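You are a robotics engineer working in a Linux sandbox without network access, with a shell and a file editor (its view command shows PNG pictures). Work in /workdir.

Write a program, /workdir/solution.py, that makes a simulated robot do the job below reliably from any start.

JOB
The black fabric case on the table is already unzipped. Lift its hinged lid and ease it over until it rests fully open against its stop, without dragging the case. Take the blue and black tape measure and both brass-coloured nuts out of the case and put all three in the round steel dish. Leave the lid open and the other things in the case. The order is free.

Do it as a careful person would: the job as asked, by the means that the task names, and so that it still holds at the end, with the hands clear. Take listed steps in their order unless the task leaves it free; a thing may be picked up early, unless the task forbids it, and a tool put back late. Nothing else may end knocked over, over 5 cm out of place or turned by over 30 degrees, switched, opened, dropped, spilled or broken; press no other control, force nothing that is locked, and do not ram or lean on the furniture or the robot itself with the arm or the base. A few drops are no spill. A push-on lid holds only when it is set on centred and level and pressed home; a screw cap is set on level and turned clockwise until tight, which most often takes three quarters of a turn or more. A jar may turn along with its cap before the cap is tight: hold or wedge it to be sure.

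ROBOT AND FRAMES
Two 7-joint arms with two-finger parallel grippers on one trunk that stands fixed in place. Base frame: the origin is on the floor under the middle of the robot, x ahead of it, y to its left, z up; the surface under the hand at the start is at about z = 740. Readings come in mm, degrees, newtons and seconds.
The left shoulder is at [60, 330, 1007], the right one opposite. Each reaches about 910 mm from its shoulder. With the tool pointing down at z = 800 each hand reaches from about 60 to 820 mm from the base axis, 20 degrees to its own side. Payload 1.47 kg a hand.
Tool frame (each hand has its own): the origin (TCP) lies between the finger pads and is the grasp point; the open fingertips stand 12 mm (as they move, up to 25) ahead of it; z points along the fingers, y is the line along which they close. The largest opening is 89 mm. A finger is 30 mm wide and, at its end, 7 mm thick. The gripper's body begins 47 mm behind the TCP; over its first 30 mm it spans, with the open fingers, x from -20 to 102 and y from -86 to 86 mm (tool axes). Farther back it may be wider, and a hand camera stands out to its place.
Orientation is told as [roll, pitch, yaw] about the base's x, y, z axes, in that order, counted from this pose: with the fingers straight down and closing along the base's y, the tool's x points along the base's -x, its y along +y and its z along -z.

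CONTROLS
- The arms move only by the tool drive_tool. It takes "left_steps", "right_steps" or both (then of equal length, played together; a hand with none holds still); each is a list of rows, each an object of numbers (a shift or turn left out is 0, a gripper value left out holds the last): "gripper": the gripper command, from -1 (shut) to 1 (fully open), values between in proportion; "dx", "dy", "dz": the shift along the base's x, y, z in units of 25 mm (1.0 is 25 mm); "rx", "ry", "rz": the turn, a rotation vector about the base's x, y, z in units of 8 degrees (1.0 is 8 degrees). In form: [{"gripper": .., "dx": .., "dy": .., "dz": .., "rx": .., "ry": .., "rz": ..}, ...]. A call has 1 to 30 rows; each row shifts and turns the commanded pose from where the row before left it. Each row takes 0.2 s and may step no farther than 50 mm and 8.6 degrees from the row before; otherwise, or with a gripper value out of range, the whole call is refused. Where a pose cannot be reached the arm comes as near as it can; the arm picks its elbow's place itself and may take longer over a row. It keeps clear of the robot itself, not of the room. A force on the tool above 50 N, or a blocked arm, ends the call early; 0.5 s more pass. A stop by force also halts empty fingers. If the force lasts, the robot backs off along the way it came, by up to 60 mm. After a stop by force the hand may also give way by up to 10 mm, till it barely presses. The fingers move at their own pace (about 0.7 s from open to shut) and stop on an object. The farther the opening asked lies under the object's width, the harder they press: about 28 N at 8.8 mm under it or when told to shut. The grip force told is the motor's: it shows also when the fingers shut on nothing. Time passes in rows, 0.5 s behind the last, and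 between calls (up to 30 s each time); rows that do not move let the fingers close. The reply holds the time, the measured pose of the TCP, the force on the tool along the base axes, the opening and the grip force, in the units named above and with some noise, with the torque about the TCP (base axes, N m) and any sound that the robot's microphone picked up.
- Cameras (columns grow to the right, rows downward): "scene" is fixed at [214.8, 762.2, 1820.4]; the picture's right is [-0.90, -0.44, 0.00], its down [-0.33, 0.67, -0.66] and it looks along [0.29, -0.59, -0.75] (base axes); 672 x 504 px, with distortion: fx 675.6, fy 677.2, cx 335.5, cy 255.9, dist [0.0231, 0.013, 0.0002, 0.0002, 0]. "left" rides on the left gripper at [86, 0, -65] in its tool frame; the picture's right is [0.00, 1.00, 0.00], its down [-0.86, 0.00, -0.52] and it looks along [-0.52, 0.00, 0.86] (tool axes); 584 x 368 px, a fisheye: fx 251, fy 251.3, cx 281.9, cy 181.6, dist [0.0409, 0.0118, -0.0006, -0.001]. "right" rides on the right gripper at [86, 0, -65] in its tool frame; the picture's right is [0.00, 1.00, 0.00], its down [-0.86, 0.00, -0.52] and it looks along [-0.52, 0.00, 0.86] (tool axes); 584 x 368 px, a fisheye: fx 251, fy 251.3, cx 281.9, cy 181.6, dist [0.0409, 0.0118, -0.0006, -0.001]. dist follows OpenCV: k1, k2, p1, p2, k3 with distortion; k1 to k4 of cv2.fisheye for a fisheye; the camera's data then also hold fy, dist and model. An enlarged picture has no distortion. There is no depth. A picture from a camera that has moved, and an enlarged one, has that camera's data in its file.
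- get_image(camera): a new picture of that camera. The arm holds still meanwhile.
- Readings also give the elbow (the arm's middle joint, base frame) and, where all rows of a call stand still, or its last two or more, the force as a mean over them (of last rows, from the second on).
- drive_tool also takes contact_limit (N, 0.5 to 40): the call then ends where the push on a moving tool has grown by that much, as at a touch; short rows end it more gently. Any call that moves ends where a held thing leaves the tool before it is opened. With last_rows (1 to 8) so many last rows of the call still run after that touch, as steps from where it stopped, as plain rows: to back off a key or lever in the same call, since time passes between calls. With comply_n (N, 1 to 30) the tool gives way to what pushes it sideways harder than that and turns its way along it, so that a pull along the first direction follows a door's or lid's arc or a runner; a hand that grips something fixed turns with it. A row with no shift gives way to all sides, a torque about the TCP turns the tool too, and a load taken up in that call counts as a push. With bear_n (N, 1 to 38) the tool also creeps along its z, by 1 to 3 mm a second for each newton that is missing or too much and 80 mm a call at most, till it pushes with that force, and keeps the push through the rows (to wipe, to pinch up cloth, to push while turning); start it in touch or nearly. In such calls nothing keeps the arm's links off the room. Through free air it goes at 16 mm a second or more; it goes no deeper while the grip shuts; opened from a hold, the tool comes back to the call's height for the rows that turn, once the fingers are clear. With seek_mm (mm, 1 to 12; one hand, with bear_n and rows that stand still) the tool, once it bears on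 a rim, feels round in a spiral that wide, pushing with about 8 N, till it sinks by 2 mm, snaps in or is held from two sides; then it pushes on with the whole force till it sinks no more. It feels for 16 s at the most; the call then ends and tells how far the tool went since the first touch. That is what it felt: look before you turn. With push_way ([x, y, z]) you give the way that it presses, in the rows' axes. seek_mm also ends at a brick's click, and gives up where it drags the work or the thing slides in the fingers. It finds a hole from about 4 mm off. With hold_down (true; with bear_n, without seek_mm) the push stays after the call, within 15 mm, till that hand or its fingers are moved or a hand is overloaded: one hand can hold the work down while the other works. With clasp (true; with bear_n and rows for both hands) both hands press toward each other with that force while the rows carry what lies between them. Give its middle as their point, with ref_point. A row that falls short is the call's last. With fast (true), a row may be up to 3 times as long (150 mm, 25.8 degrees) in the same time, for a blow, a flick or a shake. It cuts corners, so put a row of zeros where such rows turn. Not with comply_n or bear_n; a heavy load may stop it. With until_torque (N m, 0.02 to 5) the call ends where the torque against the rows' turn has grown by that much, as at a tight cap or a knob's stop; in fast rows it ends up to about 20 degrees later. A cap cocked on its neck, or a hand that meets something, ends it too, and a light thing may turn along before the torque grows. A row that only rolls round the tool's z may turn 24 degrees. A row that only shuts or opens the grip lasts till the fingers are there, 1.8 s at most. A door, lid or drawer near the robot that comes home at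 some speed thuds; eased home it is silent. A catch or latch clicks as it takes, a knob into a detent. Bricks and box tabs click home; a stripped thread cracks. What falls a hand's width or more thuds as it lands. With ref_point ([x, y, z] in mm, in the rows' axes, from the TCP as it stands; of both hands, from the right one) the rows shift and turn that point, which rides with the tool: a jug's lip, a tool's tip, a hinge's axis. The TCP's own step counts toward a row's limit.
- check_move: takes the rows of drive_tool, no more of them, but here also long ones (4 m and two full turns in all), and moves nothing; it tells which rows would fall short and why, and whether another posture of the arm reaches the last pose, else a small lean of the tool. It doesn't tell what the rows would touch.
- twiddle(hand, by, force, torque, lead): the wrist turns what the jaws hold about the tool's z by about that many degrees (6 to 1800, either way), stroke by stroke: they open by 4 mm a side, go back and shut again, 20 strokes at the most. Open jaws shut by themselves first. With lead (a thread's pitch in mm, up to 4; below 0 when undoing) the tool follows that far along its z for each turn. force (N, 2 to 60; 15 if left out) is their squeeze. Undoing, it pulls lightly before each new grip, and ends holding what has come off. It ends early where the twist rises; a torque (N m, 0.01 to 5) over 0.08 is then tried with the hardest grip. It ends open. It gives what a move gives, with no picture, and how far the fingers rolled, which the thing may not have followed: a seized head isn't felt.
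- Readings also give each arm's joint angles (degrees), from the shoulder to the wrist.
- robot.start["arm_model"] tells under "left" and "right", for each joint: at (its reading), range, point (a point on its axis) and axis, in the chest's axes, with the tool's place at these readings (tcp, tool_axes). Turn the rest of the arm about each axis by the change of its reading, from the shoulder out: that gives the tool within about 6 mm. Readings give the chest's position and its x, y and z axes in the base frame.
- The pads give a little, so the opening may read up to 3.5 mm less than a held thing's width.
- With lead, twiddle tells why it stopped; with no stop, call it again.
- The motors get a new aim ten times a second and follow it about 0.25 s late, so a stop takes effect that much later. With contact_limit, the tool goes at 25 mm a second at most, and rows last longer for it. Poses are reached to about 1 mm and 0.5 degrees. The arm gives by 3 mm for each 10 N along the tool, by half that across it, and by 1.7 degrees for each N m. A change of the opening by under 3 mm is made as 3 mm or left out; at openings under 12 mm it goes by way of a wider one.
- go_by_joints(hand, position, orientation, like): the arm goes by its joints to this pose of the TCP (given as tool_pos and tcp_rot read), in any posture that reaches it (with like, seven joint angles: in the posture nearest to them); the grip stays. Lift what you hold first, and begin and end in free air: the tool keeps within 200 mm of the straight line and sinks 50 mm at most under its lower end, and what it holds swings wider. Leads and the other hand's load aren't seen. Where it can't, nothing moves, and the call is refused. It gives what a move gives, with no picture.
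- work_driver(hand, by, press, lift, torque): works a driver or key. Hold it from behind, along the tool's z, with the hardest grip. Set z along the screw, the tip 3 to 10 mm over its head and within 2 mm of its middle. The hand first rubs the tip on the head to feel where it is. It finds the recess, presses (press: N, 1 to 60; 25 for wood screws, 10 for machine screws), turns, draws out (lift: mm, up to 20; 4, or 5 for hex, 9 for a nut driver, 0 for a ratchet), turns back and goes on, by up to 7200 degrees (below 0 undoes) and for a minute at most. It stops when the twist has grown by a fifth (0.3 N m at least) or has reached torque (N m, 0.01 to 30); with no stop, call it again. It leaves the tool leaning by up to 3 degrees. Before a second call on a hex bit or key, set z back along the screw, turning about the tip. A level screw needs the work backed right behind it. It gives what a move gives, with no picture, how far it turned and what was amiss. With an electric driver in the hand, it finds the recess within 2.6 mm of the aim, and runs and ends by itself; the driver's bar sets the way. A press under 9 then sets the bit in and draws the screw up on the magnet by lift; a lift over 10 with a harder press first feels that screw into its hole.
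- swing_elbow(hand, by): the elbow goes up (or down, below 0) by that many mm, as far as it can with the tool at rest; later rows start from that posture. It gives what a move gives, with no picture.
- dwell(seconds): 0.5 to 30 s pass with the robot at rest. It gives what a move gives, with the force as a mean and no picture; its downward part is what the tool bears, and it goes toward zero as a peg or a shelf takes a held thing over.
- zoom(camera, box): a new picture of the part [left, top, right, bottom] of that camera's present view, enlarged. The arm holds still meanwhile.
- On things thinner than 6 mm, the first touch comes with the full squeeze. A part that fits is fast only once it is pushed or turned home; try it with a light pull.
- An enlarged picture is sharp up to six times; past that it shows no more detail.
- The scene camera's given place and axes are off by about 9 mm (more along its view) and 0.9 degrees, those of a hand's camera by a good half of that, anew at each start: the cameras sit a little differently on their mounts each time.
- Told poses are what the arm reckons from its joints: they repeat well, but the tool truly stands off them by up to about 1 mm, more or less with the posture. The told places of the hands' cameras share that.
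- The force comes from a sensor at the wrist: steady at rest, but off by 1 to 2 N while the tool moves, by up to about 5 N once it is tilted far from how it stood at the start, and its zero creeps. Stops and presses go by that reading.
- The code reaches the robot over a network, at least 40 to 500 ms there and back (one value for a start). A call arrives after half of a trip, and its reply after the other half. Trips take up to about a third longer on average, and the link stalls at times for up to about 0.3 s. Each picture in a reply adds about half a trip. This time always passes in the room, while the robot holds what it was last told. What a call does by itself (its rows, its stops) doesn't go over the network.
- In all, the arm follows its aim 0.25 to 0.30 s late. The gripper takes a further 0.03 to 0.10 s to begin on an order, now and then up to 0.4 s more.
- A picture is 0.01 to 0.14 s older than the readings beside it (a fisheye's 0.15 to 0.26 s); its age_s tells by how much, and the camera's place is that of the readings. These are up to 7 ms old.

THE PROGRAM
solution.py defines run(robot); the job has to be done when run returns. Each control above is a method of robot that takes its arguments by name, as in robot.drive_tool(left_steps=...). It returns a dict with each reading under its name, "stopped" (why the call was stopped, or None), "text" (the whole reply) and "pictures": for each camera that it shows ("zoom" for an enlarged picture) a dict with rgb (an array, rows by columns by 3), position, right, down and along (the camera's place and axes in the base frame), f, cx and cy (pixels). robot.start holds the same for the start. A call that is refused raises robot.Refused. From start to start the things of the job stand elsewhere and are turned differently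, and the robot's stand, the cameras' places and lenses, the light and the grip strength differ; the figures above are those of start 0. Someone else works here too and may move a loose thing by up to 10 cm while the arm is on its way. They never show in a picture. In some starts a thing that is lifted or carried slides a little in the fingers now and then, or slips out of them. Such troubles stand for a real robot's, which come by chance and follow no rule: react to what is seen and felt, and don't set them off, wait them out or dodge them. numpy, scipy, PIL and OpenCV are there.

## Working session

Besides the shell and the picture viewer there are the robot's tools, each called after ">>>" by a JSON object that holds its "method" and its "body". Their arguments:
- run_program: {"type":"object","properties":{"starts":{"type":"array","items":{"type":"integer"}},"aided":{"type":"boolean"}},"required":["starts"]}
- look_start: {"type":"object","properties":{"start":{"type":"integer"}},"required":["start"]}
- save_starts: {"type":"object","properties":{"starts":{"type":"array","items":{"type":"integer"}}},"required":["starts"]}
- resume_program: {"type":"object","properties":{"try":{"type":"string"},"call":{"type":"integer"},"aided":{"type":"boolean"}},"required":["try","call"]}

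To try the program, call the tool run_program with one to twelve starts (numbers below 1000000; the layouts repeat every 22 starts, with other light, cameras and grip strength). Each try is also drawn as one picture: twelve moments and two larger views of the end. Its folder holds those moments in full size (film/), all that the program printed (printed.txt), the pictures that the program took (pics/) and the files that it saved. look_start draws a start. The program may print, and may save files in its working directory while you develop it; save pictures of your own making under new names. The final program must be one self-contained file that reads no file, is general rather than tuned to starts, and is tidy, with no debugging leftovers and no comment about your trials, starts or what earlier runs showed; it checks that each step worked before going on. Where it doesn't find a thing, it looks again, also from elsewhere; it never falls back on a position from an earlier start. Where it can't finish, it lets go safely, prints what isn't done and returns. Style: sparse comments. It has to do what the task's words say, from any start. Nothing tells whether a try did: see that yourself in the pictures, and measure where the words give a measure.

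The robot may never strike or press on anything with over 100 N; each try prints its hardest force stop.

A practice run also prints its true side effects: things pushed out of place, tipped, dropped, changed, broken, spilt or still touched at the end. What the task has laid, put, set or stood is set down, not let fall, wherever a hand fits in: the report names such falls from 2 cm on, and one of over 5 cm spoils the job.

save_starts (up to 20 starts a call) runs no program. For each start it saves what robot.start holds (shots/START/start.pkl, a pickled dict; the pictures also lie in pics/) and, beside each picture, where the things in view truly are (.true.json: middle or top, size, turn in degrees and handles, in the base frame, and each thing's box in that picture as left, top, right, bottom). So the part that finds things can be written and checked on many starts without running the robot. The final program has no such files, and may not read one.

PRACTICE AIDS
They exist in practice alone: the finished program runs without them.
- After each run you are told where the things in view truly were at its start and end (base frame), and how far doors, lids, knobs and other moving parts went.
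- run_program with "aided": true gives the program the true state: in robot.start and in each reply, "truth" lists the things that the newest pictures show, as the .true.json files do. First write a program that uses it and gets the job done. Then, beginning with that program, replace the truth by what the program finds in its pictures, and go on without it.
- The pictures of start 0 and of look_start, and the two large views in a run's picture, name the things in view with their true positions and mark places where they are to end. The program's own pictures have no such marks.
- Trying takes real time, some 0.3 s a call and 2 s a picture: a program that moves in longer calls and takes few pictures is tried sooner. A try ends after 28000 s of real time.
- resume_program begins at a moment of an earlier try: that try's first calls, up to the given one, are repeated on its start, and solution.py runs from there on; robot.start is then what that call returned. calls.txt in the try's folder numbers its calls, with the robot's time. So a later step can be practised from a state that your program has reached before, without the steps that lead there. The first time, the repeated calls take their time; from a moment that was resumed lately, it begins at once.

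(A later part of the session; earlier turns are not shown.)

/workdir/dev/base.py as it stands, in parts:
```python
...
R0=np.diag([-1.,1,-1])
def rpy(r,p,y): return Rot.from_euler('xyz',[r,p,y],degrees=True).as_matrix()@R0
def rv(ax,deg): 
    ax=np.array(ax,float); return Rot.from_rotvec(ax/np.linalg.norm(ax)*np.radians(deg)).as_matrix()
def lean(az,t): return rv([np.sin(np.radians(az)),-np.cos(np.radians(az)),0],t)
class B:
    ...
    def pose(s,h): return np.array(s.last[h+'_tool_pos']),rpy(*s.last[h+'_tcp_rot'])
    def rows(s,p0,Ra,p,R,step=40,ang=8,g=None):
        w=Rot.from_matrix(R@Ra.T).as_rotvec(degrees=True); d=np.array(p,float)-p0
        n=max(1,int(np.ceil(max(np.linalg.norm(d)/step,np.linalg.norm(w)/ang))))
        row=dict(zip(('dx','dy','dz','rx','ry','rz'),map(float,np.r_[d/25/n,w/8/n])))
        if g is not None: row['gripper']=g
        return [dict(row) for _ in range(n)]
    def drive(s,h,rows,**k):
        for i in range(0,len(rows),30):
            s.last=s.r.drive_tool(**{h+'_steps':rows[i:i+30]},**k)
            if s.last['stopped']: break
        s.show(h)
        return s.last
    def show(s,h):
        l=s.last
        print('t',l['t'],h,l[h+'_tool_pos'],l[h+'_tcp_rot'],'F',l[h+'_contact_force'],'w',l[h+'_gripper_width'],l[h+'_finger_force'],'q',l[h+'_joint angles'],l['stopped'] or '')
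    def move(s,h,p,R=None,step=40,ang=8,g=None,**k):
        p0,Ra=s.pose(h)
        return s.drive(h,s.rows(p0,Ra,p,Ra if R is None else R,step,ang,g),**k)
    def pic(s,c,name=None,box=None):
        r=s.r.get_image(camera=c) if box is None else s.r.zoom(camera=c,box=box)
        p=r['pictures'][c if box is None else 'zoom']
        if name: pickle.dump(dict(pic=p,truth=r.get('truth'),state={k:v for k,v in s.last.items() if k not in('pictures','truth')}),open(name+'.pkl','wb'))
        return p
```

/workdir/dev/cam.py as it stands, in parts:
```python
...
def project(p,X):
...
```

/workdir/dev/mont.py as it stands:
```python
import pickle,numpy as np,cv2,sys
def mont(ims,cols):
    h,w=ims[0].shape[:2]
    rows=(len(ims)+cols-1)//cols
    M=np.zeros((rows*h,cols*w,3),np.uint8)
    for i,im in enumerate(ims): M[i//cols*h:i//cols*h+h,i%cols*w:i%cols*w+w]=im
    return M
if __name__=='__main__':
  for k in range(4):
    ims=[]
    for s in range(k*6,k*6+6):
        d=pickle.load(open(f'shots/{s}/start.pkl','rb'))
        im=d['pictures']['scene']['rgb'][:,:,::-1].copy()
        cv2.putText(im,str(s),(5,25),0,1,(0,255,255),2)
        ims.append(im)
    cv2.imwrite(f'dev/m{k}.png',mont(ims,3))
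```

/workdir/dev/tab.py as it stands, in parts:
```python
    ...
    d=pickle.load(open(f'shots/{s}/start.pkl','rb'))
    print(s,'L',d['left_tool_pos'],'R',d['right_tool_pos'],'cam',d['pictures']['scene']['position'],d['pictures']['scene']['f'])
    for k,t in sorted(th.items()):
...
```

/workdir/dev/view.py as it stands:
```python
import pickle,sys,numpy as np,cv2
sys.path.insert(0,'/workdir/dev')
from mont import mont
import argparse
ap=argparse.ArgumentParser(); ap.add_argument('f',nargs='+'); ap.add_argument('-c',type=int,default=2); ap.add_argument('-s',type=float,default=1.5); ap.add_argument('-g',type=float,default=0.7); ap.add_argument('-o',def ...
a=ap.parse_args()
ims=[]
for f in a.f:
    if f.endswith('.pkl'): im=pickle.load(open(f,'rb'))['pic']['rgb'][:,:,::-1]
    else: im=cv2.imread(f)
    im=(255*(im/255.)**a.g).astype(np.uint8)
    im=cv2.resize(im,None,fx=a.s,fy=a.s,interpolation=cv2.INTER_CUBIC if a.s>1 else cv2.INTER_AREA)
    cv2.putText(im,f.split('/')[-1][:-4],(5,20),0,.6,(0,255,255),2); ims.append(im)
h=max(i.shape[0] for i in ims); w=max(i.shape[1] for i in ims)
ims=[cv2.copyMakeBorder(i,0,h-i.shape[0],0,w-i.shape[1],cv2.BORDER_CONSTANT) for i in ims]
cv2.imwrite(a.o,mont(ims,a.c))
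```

View /workdir/dev/v.png

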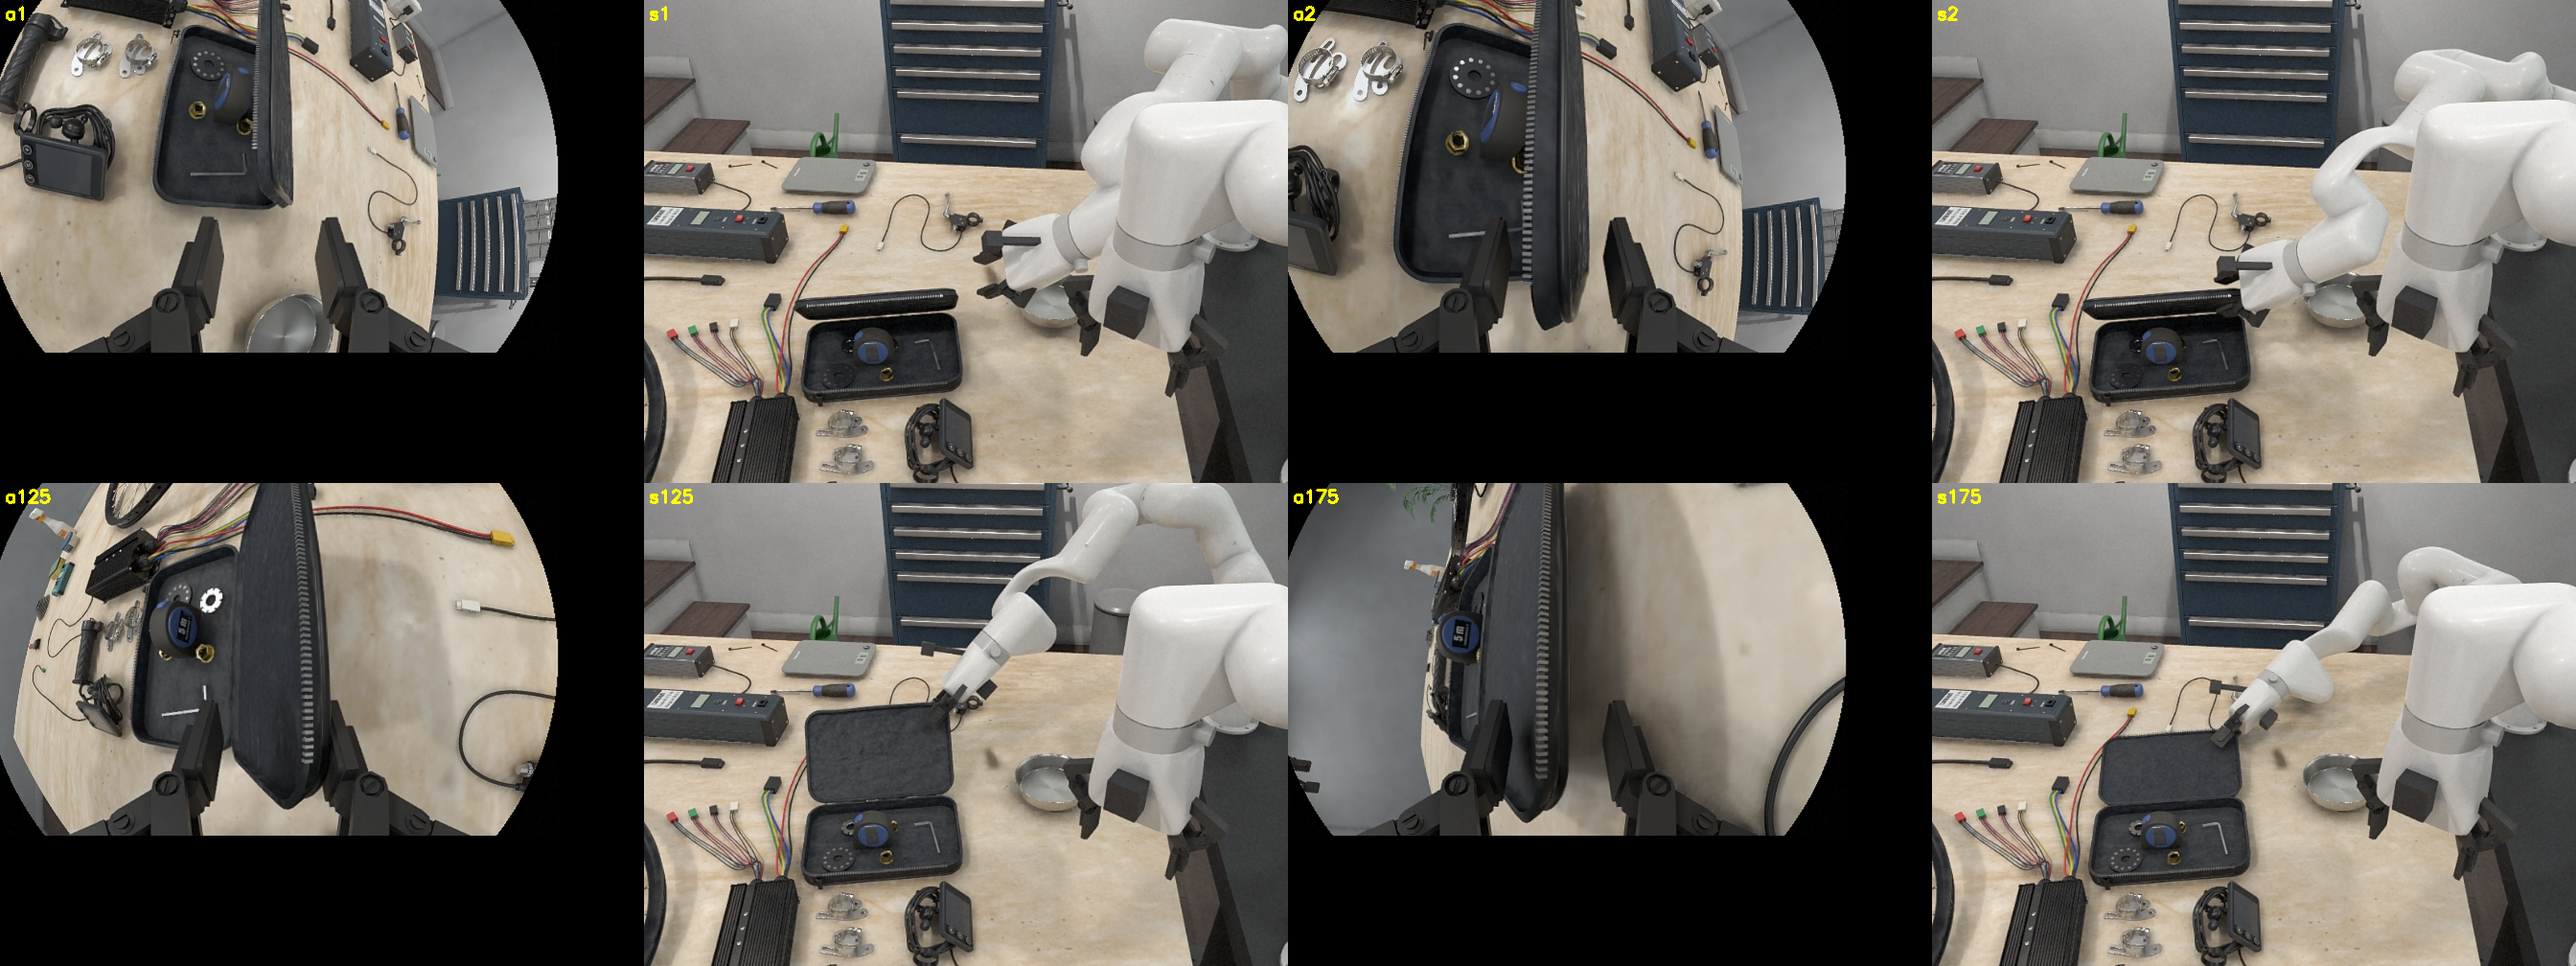

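```bash
cd /workdir; cat dev/base.py dev/cam.py > solution.py; cat >> solution.py <<'E'
def run(robot):
    b=B(robot)
    c=robot.start['pictures']['scene']
    P=np.array(c['position'])+np.array(c['along'])*750+np.array(c['down'])*60
    print(P)
    al=(P-c['position']); al/=np.linalg.norm(al)
    z=np.array(c['down']); z=z-al*(z@al); z/=np.linalg.norm(z)
    for k,x in (('f',al),('s',np.cross(al,z))):
        R=np.c_[x,np.cross(z,x),z]
        try: b.last=robot.go_by_joints(hand='left',position=list(map(float,P)),orientation=list(map(float,Rot.from_matrix(R@R0.T).as_euler('xyz',degrees=True))))
        except robot.Refused as e: print(e); continue
        b.show('left')
        uv=project(c,P-z*70)
        for g in ((1,.35,0,-.5,-1) if k=='f' else (0,)):
            b.drive('left',[{'gripper':g}]); b.drive('left',[{},{}])
            b.pic('scene',f'{k}{g}',box=[int(uv[0]-150),int(uv[1]-112),int(uv[0]+150),int(uv[1]+113)])
            b.pic('left',f'h{k}{g}')
E
```

```text
(no output)
```

>>> {"method": "run_program", "body": {"starts": [2]}}

```text
start 2: the program ran to its end; ended at 21 s after 26 calls; force stops 0; side effects: none; picture: runs/005_start2/film.png
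truly, at the start (base frame, mm): case lid middle [776.0, 98.0, 845.0], turned to 49.6 degrees (shut 0.0, open 170.0); tape measure middle [785.0, 139.0, 776.0], turned 10.0 degrees; parts dish middle [463.0, -33.0, 761.0], turned -92.0 degrees; axle nut middle [755.0, 176.0, 748.0], turned -90.0 degrees; axle nut middle [761.0, 100.0, 748.0], turned -70.0 degrees
truly, at the end (base frame, mm): case lid middle [776.0, 98.0, 845.0], turned to 49.6 degrees (shut 0.0, open 170.0); tape measure middle [785.0, 139.0, 776.0], turned 10.0 degrees; parts dish middle [463.0, -33.0, 761.0], turned -92.0 degrees; axle nut middle [755.0, 176.0, 748.0], turned -90.0 degrees; axle nut middle [761.0, 100.0, 748.0], turned -70.0 degrees; plus key middle [616.0, 346.0, 785.0], slid to -0.0 (shut 0.0, open 2.0); power key middle [603.0, 344.0, 771.0], slid to -0.0 (shut 0.0, open 2.0); handlebar display middle [633.0, 319.0, 767.0], turned -90.0 degrees; minus key middle [590.0, 342.0, 757.0], slid to -0.0 (shut 0.0, open 2.0); display lead middle [623.0, 439.0, 752.0]; throttle grip middle [705.0, 431.0, 760.0], turned to -0.0 degrees (shut 0.0, open 65.0); left clamp screw middle [763.0, 335.0, 750.0], turned to 0.0 degrees (shut 0.0, open 360.0); hose clamp middle [769.0, 354.0, 750.0], turned -90.0 degrees; twist throttle middle [780.0, 435.0, 761.0], turned -78.0 degrees; torque arm middle [778.0, 365.0, 742.0], turned -90.0 degrees; left clamp band middle [789.0, 357.0, 750.0], turned to -0.0 degrees (shut 0.0, open 15.0)
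truly, parts that move: case lid turns from 0 (shut) to 170 (open) degrees: 49.6 at the start, 49.6 to 49.6 on the way, 49.6 at the end; plus key slides from 0 (shut) to 2 (open) mm: -0 at the start, -0 to -0 on the way, -0 at the end; power key slides from 0 (shut) to 2 (open) mm: -0 at the start, -0 to -0 on the way, -0 at the end; minus key slides from 0 (shut) to 2 (open) mm: -0 at the start, -0 to -0 on the way, -0 at the end; throttle grip turns from 0 (shut) to 65 (open) degrees: -0 at the start, -0 to -0 on the way, -0 at the end; left clamp screw turns from 0 (shut) to 360 (open) degrees: 0 at the start, 0 to 0 on the way, 0 at the end; left clamp band turns from 0 (shut) to 15 (open) degrees: -0 at the start, -0 to -0 on the way, -0 at the end
[ 574.297  378.844 1126.365]
t 2.1 left [574.5, 379.3, 1126.6] [-0.1, -39.7, 96.5] F [1.2, 0.2, -1.3] w 88.9 0.1 q [37.8, 15.5, -31.6, 81.2, -30.6, 94.7, -77.1] 
t 2.9 left [574.4, 378.9, 1126.5] [0.0, -39.7, 96.2] F [1.1, 0.2, -1.3] w 88.9 0.1 q [37.8, 15.4, -31.5, 81.4, -30.7, 94.6, -77.2] 
t 4.0 left [574.4, 378.9, 1126.5] [0.0, -39.7, 96.2] F [1.3, 0.1, -1.5] w 88.9 0.1 q [37.8, 15.4, -31.5, 81.4, -30.7, 94.6, -77.2] 
t 5.8 left [574.4, 378.8, 1126.5] [0.0, -39.7, 96.2] F [1.4, 0.1, -1.4] w 60.1 0.1 q [37.8, 15.3, -31.5, 81.4, -30.7, 94.6, -77.2] 
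t 6.9 left [574.4, 378.8, 1126.6] [0.0, -39.7, 96.2] F [1.2, 0.3, -1.5] w 60.1 0.1 q [37.8, 15.3, -31.5, 81.4, -30.7, 94.6, -77.2] 
t 8.5 left [574.4, 378.8, 1126.5] [0.0, -39.7, 96.2] F [1.3, 0.3, -1.7] w 43.9 0.0 q [37.8, 15.3, -31.5, 81.4, -30.7, 94.6, -77.2] 
t 9.7 left [574.4, 378.8, 1126.5] [0.0, -39.7, 96.2] F [1.4, 0.2, -1.6] w 43.9 0.1 q [37.8, 15.3, -31.5, 81.4, -30.7, 94.6, -77.2] 
t 11.5 left [574.4, 378.9, 1126.6] [0.0, -39.7, 96.2] F [1.4, 0.2, -1.4] w 22.0 0.1 q [37.8, 15.3, -31.5, 81.4, -30.7, 94.6, -77.2] 
t 12.6 left [574.4, 378.8, 1126.5] [0.0, -39.7, 96.2] F [1.4, 0.2, -1.5] w 22.0 0.2 q [37.8, 15.3, -31.5, 81.4, -30.7, 94.6, -77.2] 
t 14.2 left [574.4, 378.8, 1126.5] [0.0, -39.7, 96.2] F [1.3, 0.4, -1.6] w 0.0 22.6 q [37.8, 15.3, -31.5, 81.4, -30.7, 94.6, -77.2] 
t 15.2 left [574.4, 378.8, 1126.6] [0.0, -39.7, 96.2] F [1.3, 0.4, -1.7] w 0.0 22.5 q [37.8, 15.3, -31.5, 81.4, -30.7, 94.6, -77.2] 
t 18.4 left [574.3, 378.8, 1126.5] [-39.7, 0.0, -173.9] F [1.4, 0.1, -1.4] w 0.0 22.7 q [40.4, 15.7, -34.8, 81.5, -29.9, 94.2, 12.2] 
t 19.6 left [574.2, 378.5, 1126.7] [-39.7, 0.0, -173.9] F [1.2, 0.3, -1.6] w 44.3 0.0 q [40.4, 15.7, -34.7, 81.5, -29.9, 94.2, 12.2] 
t 20.7 left [574.2, 378.5, 1126.6] [-39.7, 0.0, -173.9] F [1.4, 0.3, -1.6] w 44.3 0.0 q [40.4, 15.7, -34.7, 81.5, -29.9, 94.2, 12.2]
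```

```bash
cd /workdir; python3 - <<'E'
import pickle,sys,numpy as np,cv2
sys.path.insert(0,'dev'); from cam import *; from mont import mont; from base import rpy
ims=[]
for n in ('f1','f0.35','f0','f-0.5','f-1','s0'):
    d=pickle.load(open(f'runs/005_start2/{n}.pkl','rb')); p=d['pic']; P=np.array(d['state']['left_tool_pos']); R=rpy(*d['state']['left_tcp_rot'])
    if n=='f1': print({k:(v.shape if k=='rgb' else v) for k,v in p.items()})
    s=3; a,z=np.meshgrid(np.arange(-110,110,1/s),np.arange(-190,50,1/s))
    ax=R[:,1] if n[0]=='f' else R[:,0]
    uv=project(p,P+a[...,None]*ax+z[...,None]*R[:,2]).astype(np.float32)
    im=cv2.remap((255*(p['rgb'][:,:,::-1]/255.)**.6).astype(np.uint8),uv[...,0],uv[...,1],cv2.INTER_CUBIC)
    g=im.copy()
    for v in range(-100,101,20): cv2.line(g,((v+110)*s,0),((v+110)*s,999),(0,0,255) if v==0 else (0,200,0),1); cv2.putText(im,str(v),((v+110)*s,12),0,.4,(0,255,255))
    for v in range(-180,41,20): cv2.line(g,(0,(v+190)*s),(999,(v+190)*s),(0,0,255) if v==0 else (0,200,0),1); cv2.putText(im,str(v),(0,(v+190)*s),0,.4,(0,255,255))
    ims.append(cv2.addWeighted(im,.65,g,.35,0))
cv2.imwrite('dev/v.png',mont(ims,3))
E
```

```text
{'position': array([ 513.1,  952.9, 1608.9]), 'right': array([-0.9944, -0.106 ,  0.    ]), 'down': array([-0.0613,  0.5749, -0.816 ]), 'along': array([ 0.0865, -0.8114, -0.5781]), 'f': 1515.0, 'cx': 337.1, 'cy': 271.5, 'age_s': 0.07, 'rgb': (506, 672, 3)}
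```

View /workdir/dev/v.png

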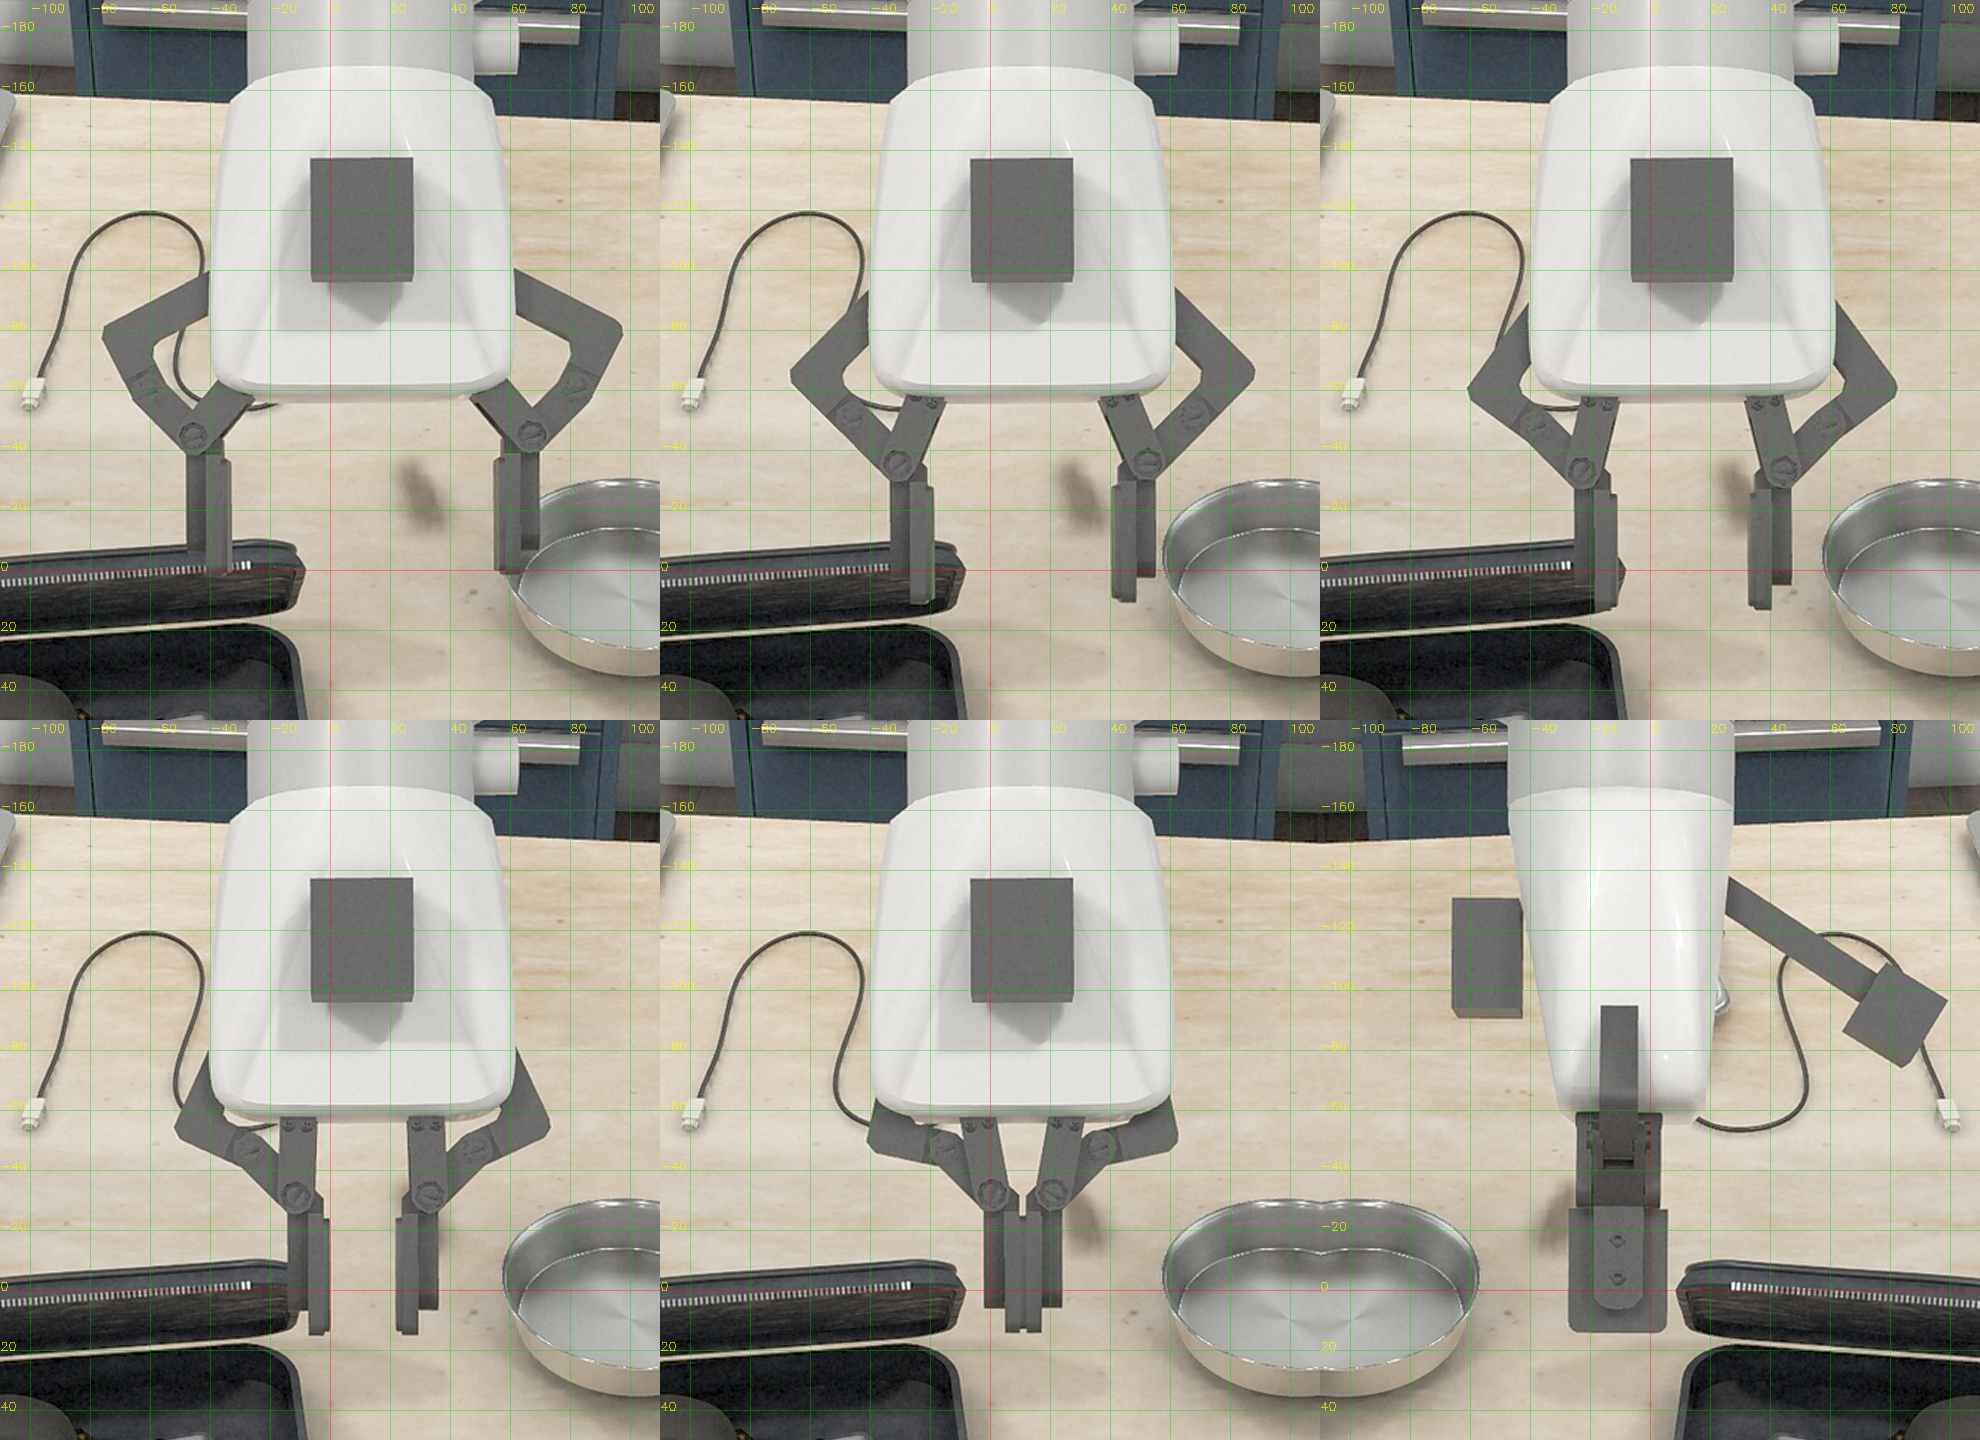

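```bash
cd /workdir; grep -n . runs/004_start2/calls.txt | tail -12 | tr '\n' ';'; cat dev/base.py dev/cam.py > solution.py; cat >> solution.py <<'E'
def run(robot):
    b=B(robot)
    a=np.radians(12); U=np.array([np.cos(a),np.sin(a),0]); V=np.array([-np.sin(a),np.cos(a),0]); Z=np.array([0,0,1.])
    b.last=robot.dwell(seconds=.5)
    p,R=b.pose('right')
    b.move('right',p-50*V+5*Z,R,step=6); b.move('right',[450,-350,1050],rpy(0,0,190))
    b.move('left',[480,300,1080],rpy(0,0,170))
    def cam(c,R): return np.array(c)-R@np.array([86,0,-65])
    R=lean(-15,20)@rpy(0,0,165)
    b.move('left',cam([775,140,1000],R),R); b.pic('left','t0')
    p,Ra=b.pose('left')
    for L in (0,8,14):
        r=robot.check_move(left_steps=b.rows(p,Ra,[761,100,770],lean(-18,L)@rpy(0,0,162),step=50)); print({k:v for k,v in r.items()})
    T=np.array([785,140,776])
    for k,(dv,roll) in enumerate(((120,-35),(-120,35))):
        R=rv(U,roll)@lean(12,25)@rpy(0,0,192)
        b.move('left',cam(T+dv*V+170*Z-10*U,R),R); p=b.pic('left',f't{k+1}')
        uv=project(p,T); b.pic('left',f'z{k+1}',box=[int(uv[0]-90),int(uv[1]-70),int(uv[0]+90),int(uv[1]+70)])
    R=lean(12,22)@rpy(0,0,192)
    b.move('left',T+[0,0,85],R,g=.4); b.drive('left',[{},{}]); p=b.pic('left','t3')
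    uv=project(p,T); b.pic('left',f'z3',box=[int(uv[0]-120),int(uv[1]-90),int(uv[0]+120),int(uv[1]+90)])
    R=lean(-40,20)@rpy(0,0,140)
    b.move('left',[463,-33,870],R); b.pic('left','d1')
    b.move('left',[400,20,830],R); b.pic('left','d2')
E
```

```text
45:45 52.2 s dwell;46:46 52.3 s get_image;47:47 53.9 s drive_tool;48:48 55.2 s dwell;49:49 55.3 s get_image;50:50 55.6 s get_image;51:51 55.8 s get_image;52:52 57.4 s drive_tool;53:53 58.7 s dwell;54:54 58.9 s get_image;55:55 59.1 s get_image;56:56 59.4 s get_image;
```

>>> {"method": "resume_program", "body": {"try": "runs/004_start2", "call": 49, "aided": true}}

```text
start 2: the program ran to its end; ended at 84 s after 23 calls; force stops 0; side effects: none; picture: runs/006_start2/film.png
truly, at the start (base frame, mm): case lid middle [776.0, 98.0, 845.0], turned to 49.6 degrees (shut 0.0, open 170.0); tape measure middle [785.0, 139.0, 776.0], turned 10.0 degrees; parts dish middle [463.0, -33.0, 761.0], turned -92.0 degrees; axle nut middle [755.0, 176.0, 748.0], turned -90.0 degrees; axle nut middle [761.0, 100.0, 748.0], turned -70.0 degrees
truly, at the end (base frame, mm): case lid middle [805.0, -38.0, 774.0], turned to 170.0 degrees (shut 0.0, open 170.0); tape measure middle [785.0, 141.0, 776.0], turned 9.0 degrees; parts dish middle [463.0, -33.0, 761.0], turned -92.0 degrees; axle nut middle [755.0, 178.0, 748.0], turned -91.0 degrees; axle nut middle [760.0, 103.0, 748.0], turned -71.0 degrees; kit hex key middle [689.0, 124.0, 745.0], turned -71.0 degrees; handlebar display middle [633.0, 319.0, 767.0], turned -90.0 degrees; cut-off brake middle [668.0, -308.0, 756.0], turned -90.0 degrees; minus key middle [590.0, 342.0, 757.0], slid to -0.0 (shut 0.0, open 2.0); power key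 middle [603.0, 344.0, 771.0], slid to -0.0 (shut 0.0, open 2.0); plus key middle [616.0, 346.0, 785.0], slid to -0.0 (shut 0.0, open 2.0); zip case middle [768.0, 140.0, 754.0], turned -78.0 degrees; cut-off lever middle [720.0, -381.0, 750.0], turned to -0.0 degrees (shut 0.0, open 26.0)
truly, parts that move: case lid turns from 0 (shut) to 170 (open) degrees: 49.6 at the start, 49.6 to 170 on the way, 170 at the end; plus key slides from 0 (shut) to 2 (open) mm: -0 at the start, -0 to -0 on the way, -0 at the end; power key slides from 0 (shut) to 2 (open) mm: -0 at the start, -0 to -0 on the way, -0 at the end; minus key slides from 0 (shut) to 2 (open) mm: -0 at the start, -0 to -0 on the way, -0 at the end; left clamp screw turns from 0 (shut) to 360 (open) degrees: 0 at the start, 0 to 0 on the way, 0 at the end; zip slider slides from 0 (shut) to 197 (open) mm: 197 at the start, 197 to 197 on the way, 197 at the end; right clamp band turns from 0 (shut) to 15 (open) degrees: 0 at the start, 0 to 0 on the way, 0 at the end; cut-off lever turns from 0 (shut) to 26 (open) degrees: -0 at the start, -0 to -0 on the way, -0 at the end
 {'name': 'zip case', 'centre': [768.0, 140.0, 754.0], 'size': [179.0, 279.0, 28.0], 'yaw': -78.0, 'tilt': 0, 'foot_top_z': [740.0, 768.0]}, {'name': 'kit hex key', 'centre': [689.0, 124.0, 745.0], 'size': [85.0, 33.0, 5.0], 'yaw': -71.0, 'tilt': 0, 'foot_top_z': [743.0, 748.0], 'handles': [[674.0, 127.0, 745.0]]}, {'name': 'spoke key', 'centre': [835.0, 113.0, 747.0], 'size': [38.0, 38.0, 9.0], 'yaw': -91.0, 'tilt': 0, 'foot_top_z': [743.0, 752.0]}, {'name': 'magnet disc', 'centre': [840.0, 189.0, 745.0], 'size': [60.0, 57.0, 5.0], 'yaw': -88.0, 'tilt': 0, 'foot_top_z': [743.0, 748.0]}, {'name': 'right clamp screw', 'centre': [792.0, 270.0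, 750.0], 'moves': 'turns', 'axis': [0.99, -0.11, 0.0], 'pivot': [804.0, 269.0, 750.0], 'now': -0.0, 'shut_open': [0.0, 360.0]}, {'name': 'hose clamp', 'centre': [799.0, 289.0, 750.0], 'size': [49.0, 26.0, 12.0], 'yaw': -90.0, 'tilt': 0, 'foot_top_z': [744.0, 756.0]}, {'name': 'zip slider', 'centre': [852.0, 256.0, 765.0], 'handles': [[851.0, 259.0, 758.0]], 'moves': 'slides', 'axis': [0.98, 0.2, 0.0], 'now': 197.0, 'shut_open': [0.0, 197.0]}, {'name': 'axle plate', 'centre': [801.0, 283.0, 742.0], 'size': [25.0, 53.0, 4.0], 'yaw': -90.0, 'tilt': 0, 'foot_top_z': [740.0, 744.0]}, {'name': 'handlebar display', 'centre': [633.0, 319.0, 767.0], 'size': [138.0, 106.0, 55.0], 'yaw': -90.0, 'tilt': 1, 'foot_top_z': [739.0, 796.0]}, {'name': 'right clamp band', 'centre': [819.0, 292.0, 750.0], 'moves': 'turns', 'axis': [0.0, 0.0, -1.0], 'pivot': [808.0, 312.0, 744.0], 'now': 0.0, 'shut_open': [0.0, 15.0]}, {'name': 'torque arm', 'centre': [802.0, 300.0, 742.0], 'size': [25.0, 83.0, 4.0], 'yaw': -90.0, 'tilt': 0, 'foot_top_z': [740.0, 744.0]}], 'pictures': {}}
t 72.5 left [712.6, 191.4, 867.2] [37.7, 20.2, -153.0] F [-1.0, 0.4, 1.4] w 88.9 0.0 q [0.5, 29.5, 12.6, 106.6, 62.8, 14.8, -28.1] 
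t 75.5 left [738.2, 67.6, 866.8] [-35.3, 20.9, 177.7] F [0.6, -0.2, -0.6] w 88.9 0.0 q [40.8, 77.6, -39.6, 23.2, -1.8, 83.8, 34.9] 
t 77.9 left [785.2, 140.0, 861.9] [-0.1, 21.9, -168.0] F [0.1, 0.4, 0.5] w 61.9 0.1 q [33.9, 52.9, -27.2, 67.5, 14.2, 44.4, 23.7] 
t 79.0 left [785.2, 139.8, 861.9] [-0.1, 21.9, -168.1] F [0.3, 0.3, 0.4] w 61.9 0.0 q [33.9, 52.9, -27.2, 67.5, 14.2, 44.4, 23.7] 
t 82.2 left [462.9, -32.3, 869.3] [0.0, 20.1, 140.1] F [-0.4, 0.4, 0.9] w 61.9 0.1 q [54.3, 10.6, -12.0, 129.2, 3.5, 20.4, -0.2] 
t 83.7 left [399.6, 19.0, 830.3] [0.2, 20.1, 140.2] F [-0.7, 0.0, 0.9] w 61.9 0.1 q [55.3, 3.3, -12.7, 147.5, -1.0, 9.2, 3.9]
```

```bash
cd /workdir; R=runs/006_start2; grep stopped $R/printed.txt | sed 's/.truth.*//' ; python3 dev/view.py $R/{t0,t1,t2,z1,z2,z3,t3,d1,d2}.pkl -s 1.1 -c 3 -g .8
```

```text
{'stopped': None, 'text': 'left hand would fall short: row 4 (row 4: the arm is stretched; short by 14.0 mm and 2.0 degrees; no clear posture reaches the last pose from here; it does with the tool turned by [-5.0, -14.0, 0.0] degrees about the base axes)', 'left hand would fall short': 'row 4 (row 4: the arm is stretched; short by 14.0 mm and 2.0 degrees; no clear posture reaches the last pose from here; it does with the tool turned by [-5.0, -14.0, 0.0] degrees about the base axes)', 
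{'stopped': None, 'text': 'every row is in reach', 'every row is in reach': '', 
{'stopped': None, 'text': 'every row is in reach', 'every row is in reach': '', 
```

View /workdir/dev/v.png

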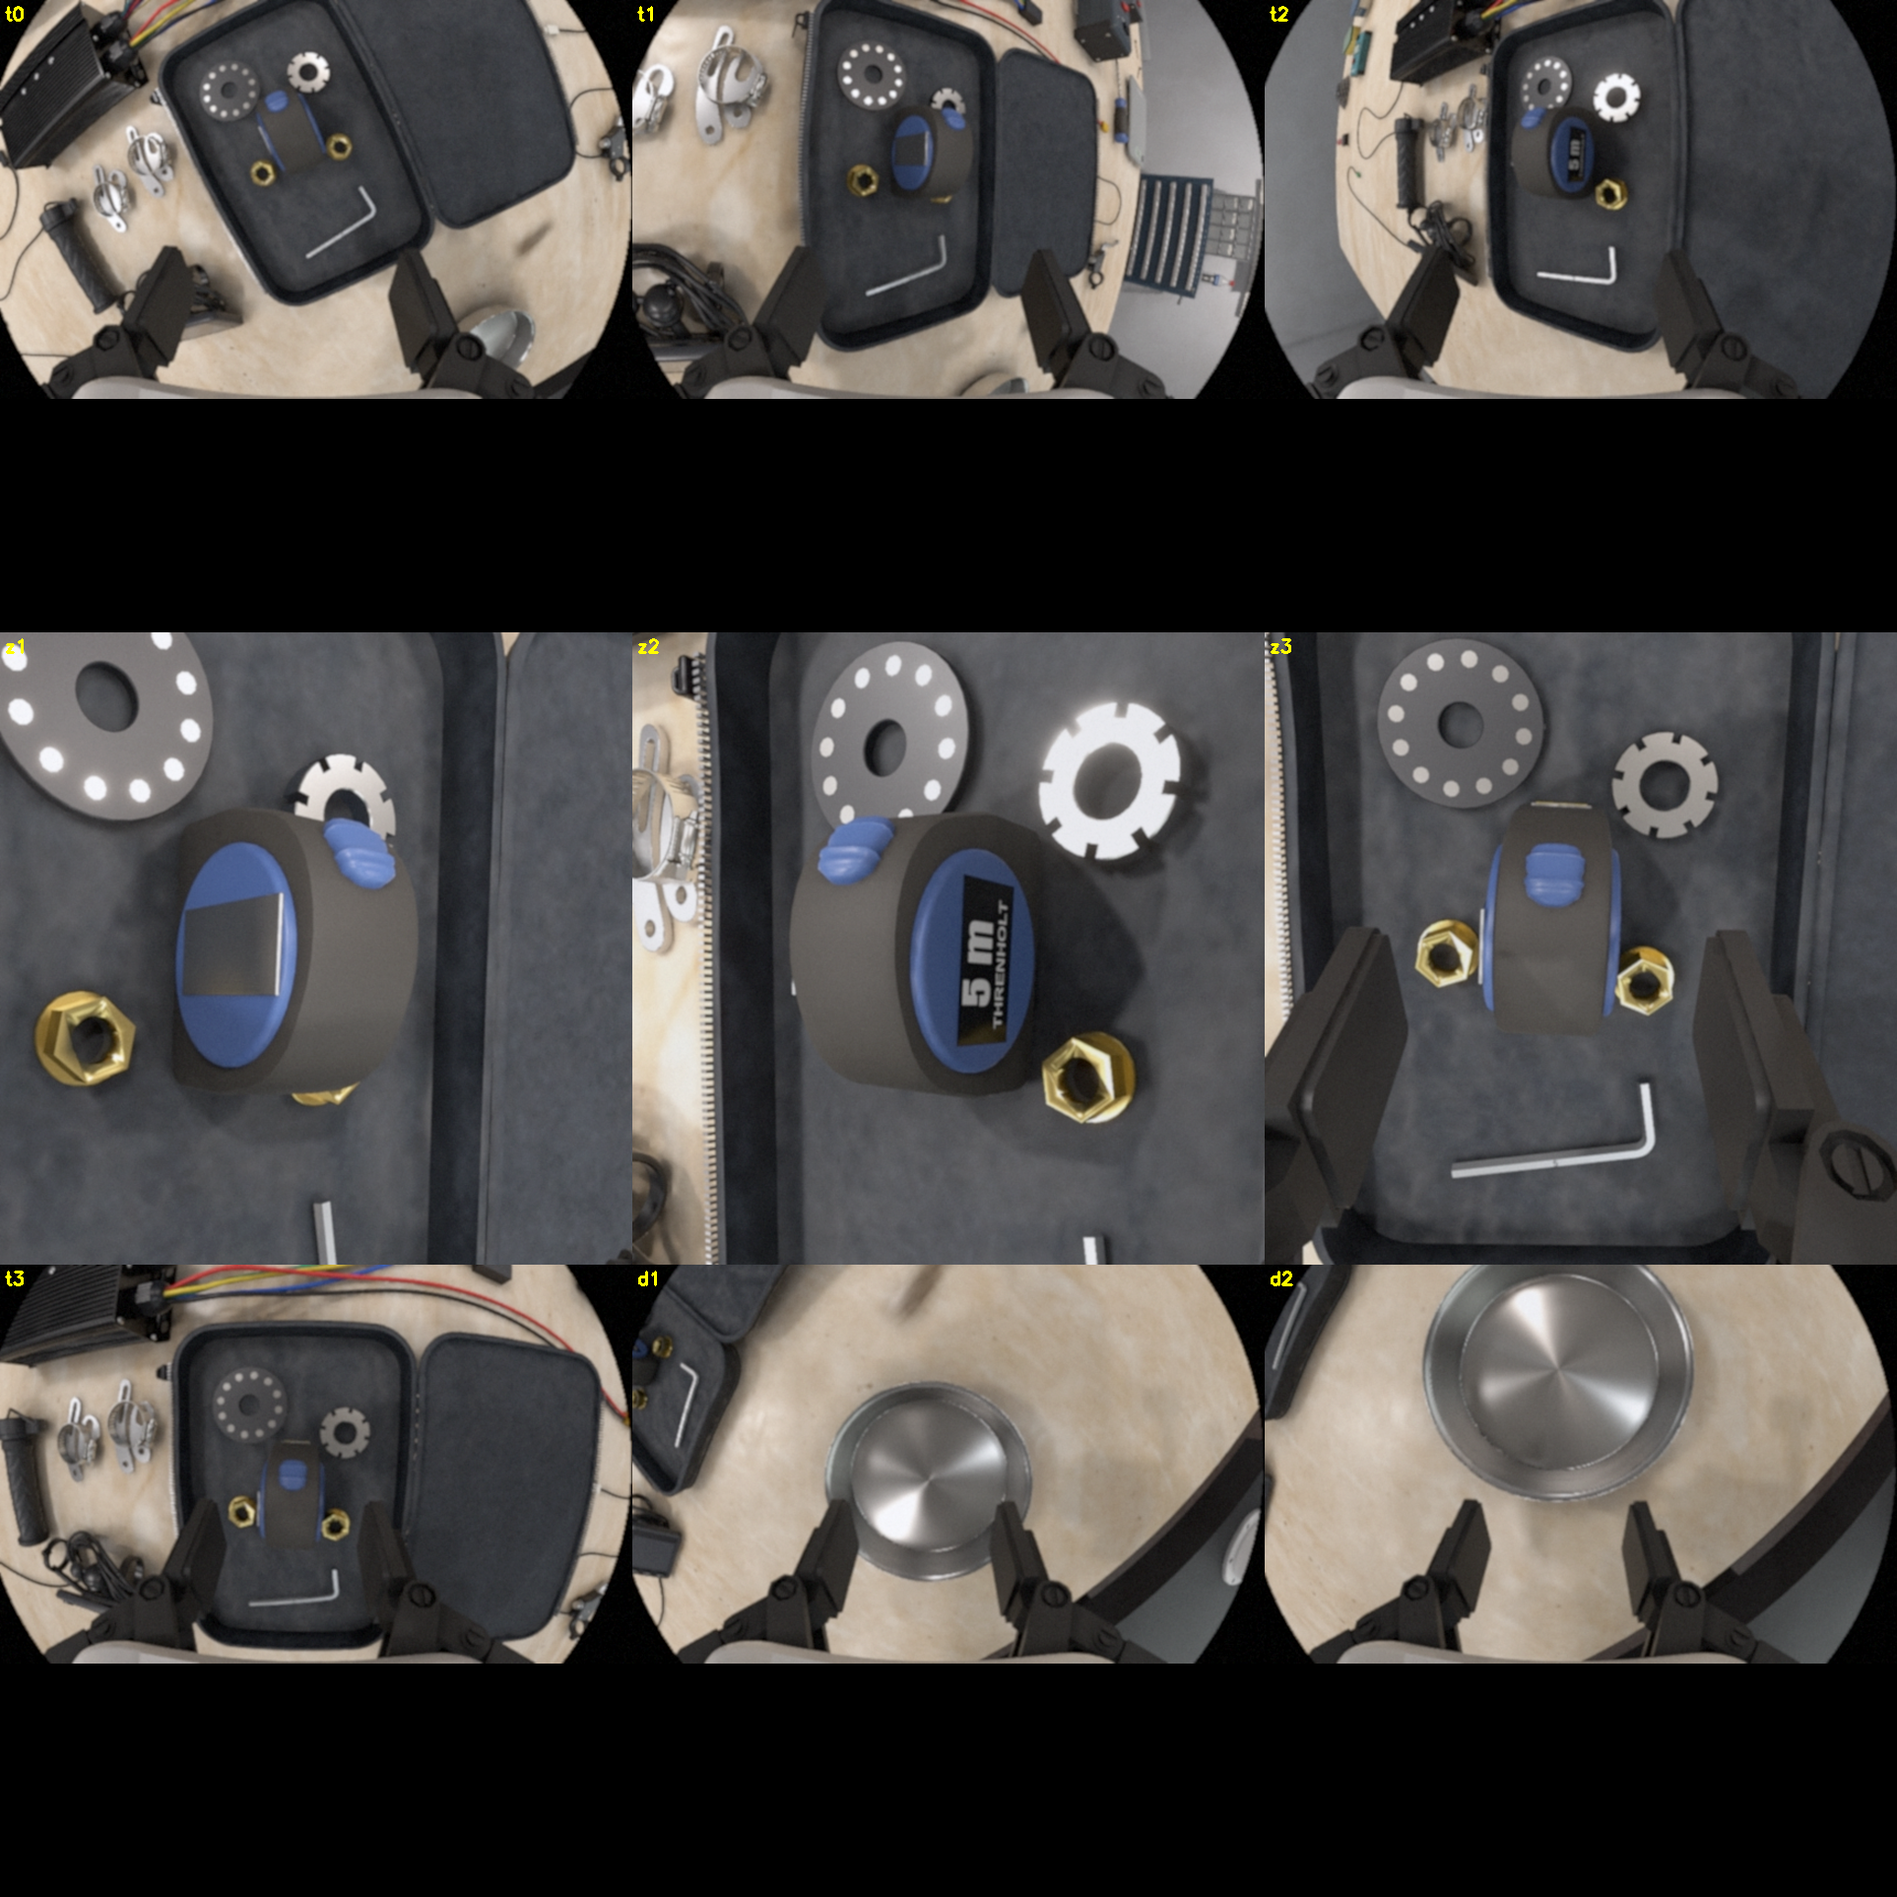

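```bash
cd /workdir; python3 - <<'E'
import pickle,sys,numpy as np,cv2
sys.path.insert(0,'dev'); from cam import *; from mont import mont
L=lambda n:pickle.load(open(f'runs/006_start2/{n}.pkl','rb'))['pic']
def ortho(p,o,a,b,half,s,step=10):
    u,v=np.meshgrid(np.arange(-half,half,1/s),np.arange(-half,half,1/s))
    uv=project(p,np.array(o)+u[...,None]*a+v[...,None]*b).astype(np.float32)
    im=cv2.remap((255*(p['rgb'][:,:,::-1]/255.)**.7).astype(np.uint8),uv[...,0],uv[...,1],cv2.INTER_CUBIC); g=im.copy()
    for v in range(-half//step*step,half,step):
        c=(0,0,255) if v==0 else (0,200,0); k=int((v+half)*s)
        cv2.line(g,(k,0),(k,2000),c,1); cv2.line(g,(0,k),(2000,k),c,1); cv2.putText(im,str(v),(k,12),0,.35,(0,255,255))
    return cv2.resize(cv2.addWeighted(im,.75,g,.25,0),(600,600))
X,Y,Z=np.eye(3); a=np.radians(9); U=np.array([np.cos(a),np.sin(a),0]); V=np.cross(Z,U); T=np.array([785,141,776.5])
ims=[ortho(L('d2'),[463,-33,742],X,-Y,100,3),ortho(L('d2'),[463,-33,781],X,-Y,100,3),ortho(L('z3'),[755,178,754],X,-Y,20,15,5),
 ortho(L('z1'),T+13*V,U,-Z,50,6),ortho(L('z2'),T-15*V,U,-Z,50,6),ortho(L('z3'),T+[0,0,22],U,-V,50,6)]
cv2.imwrite('dev/v.png',mont(ims,3))
E
```

```text
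(no output)
```

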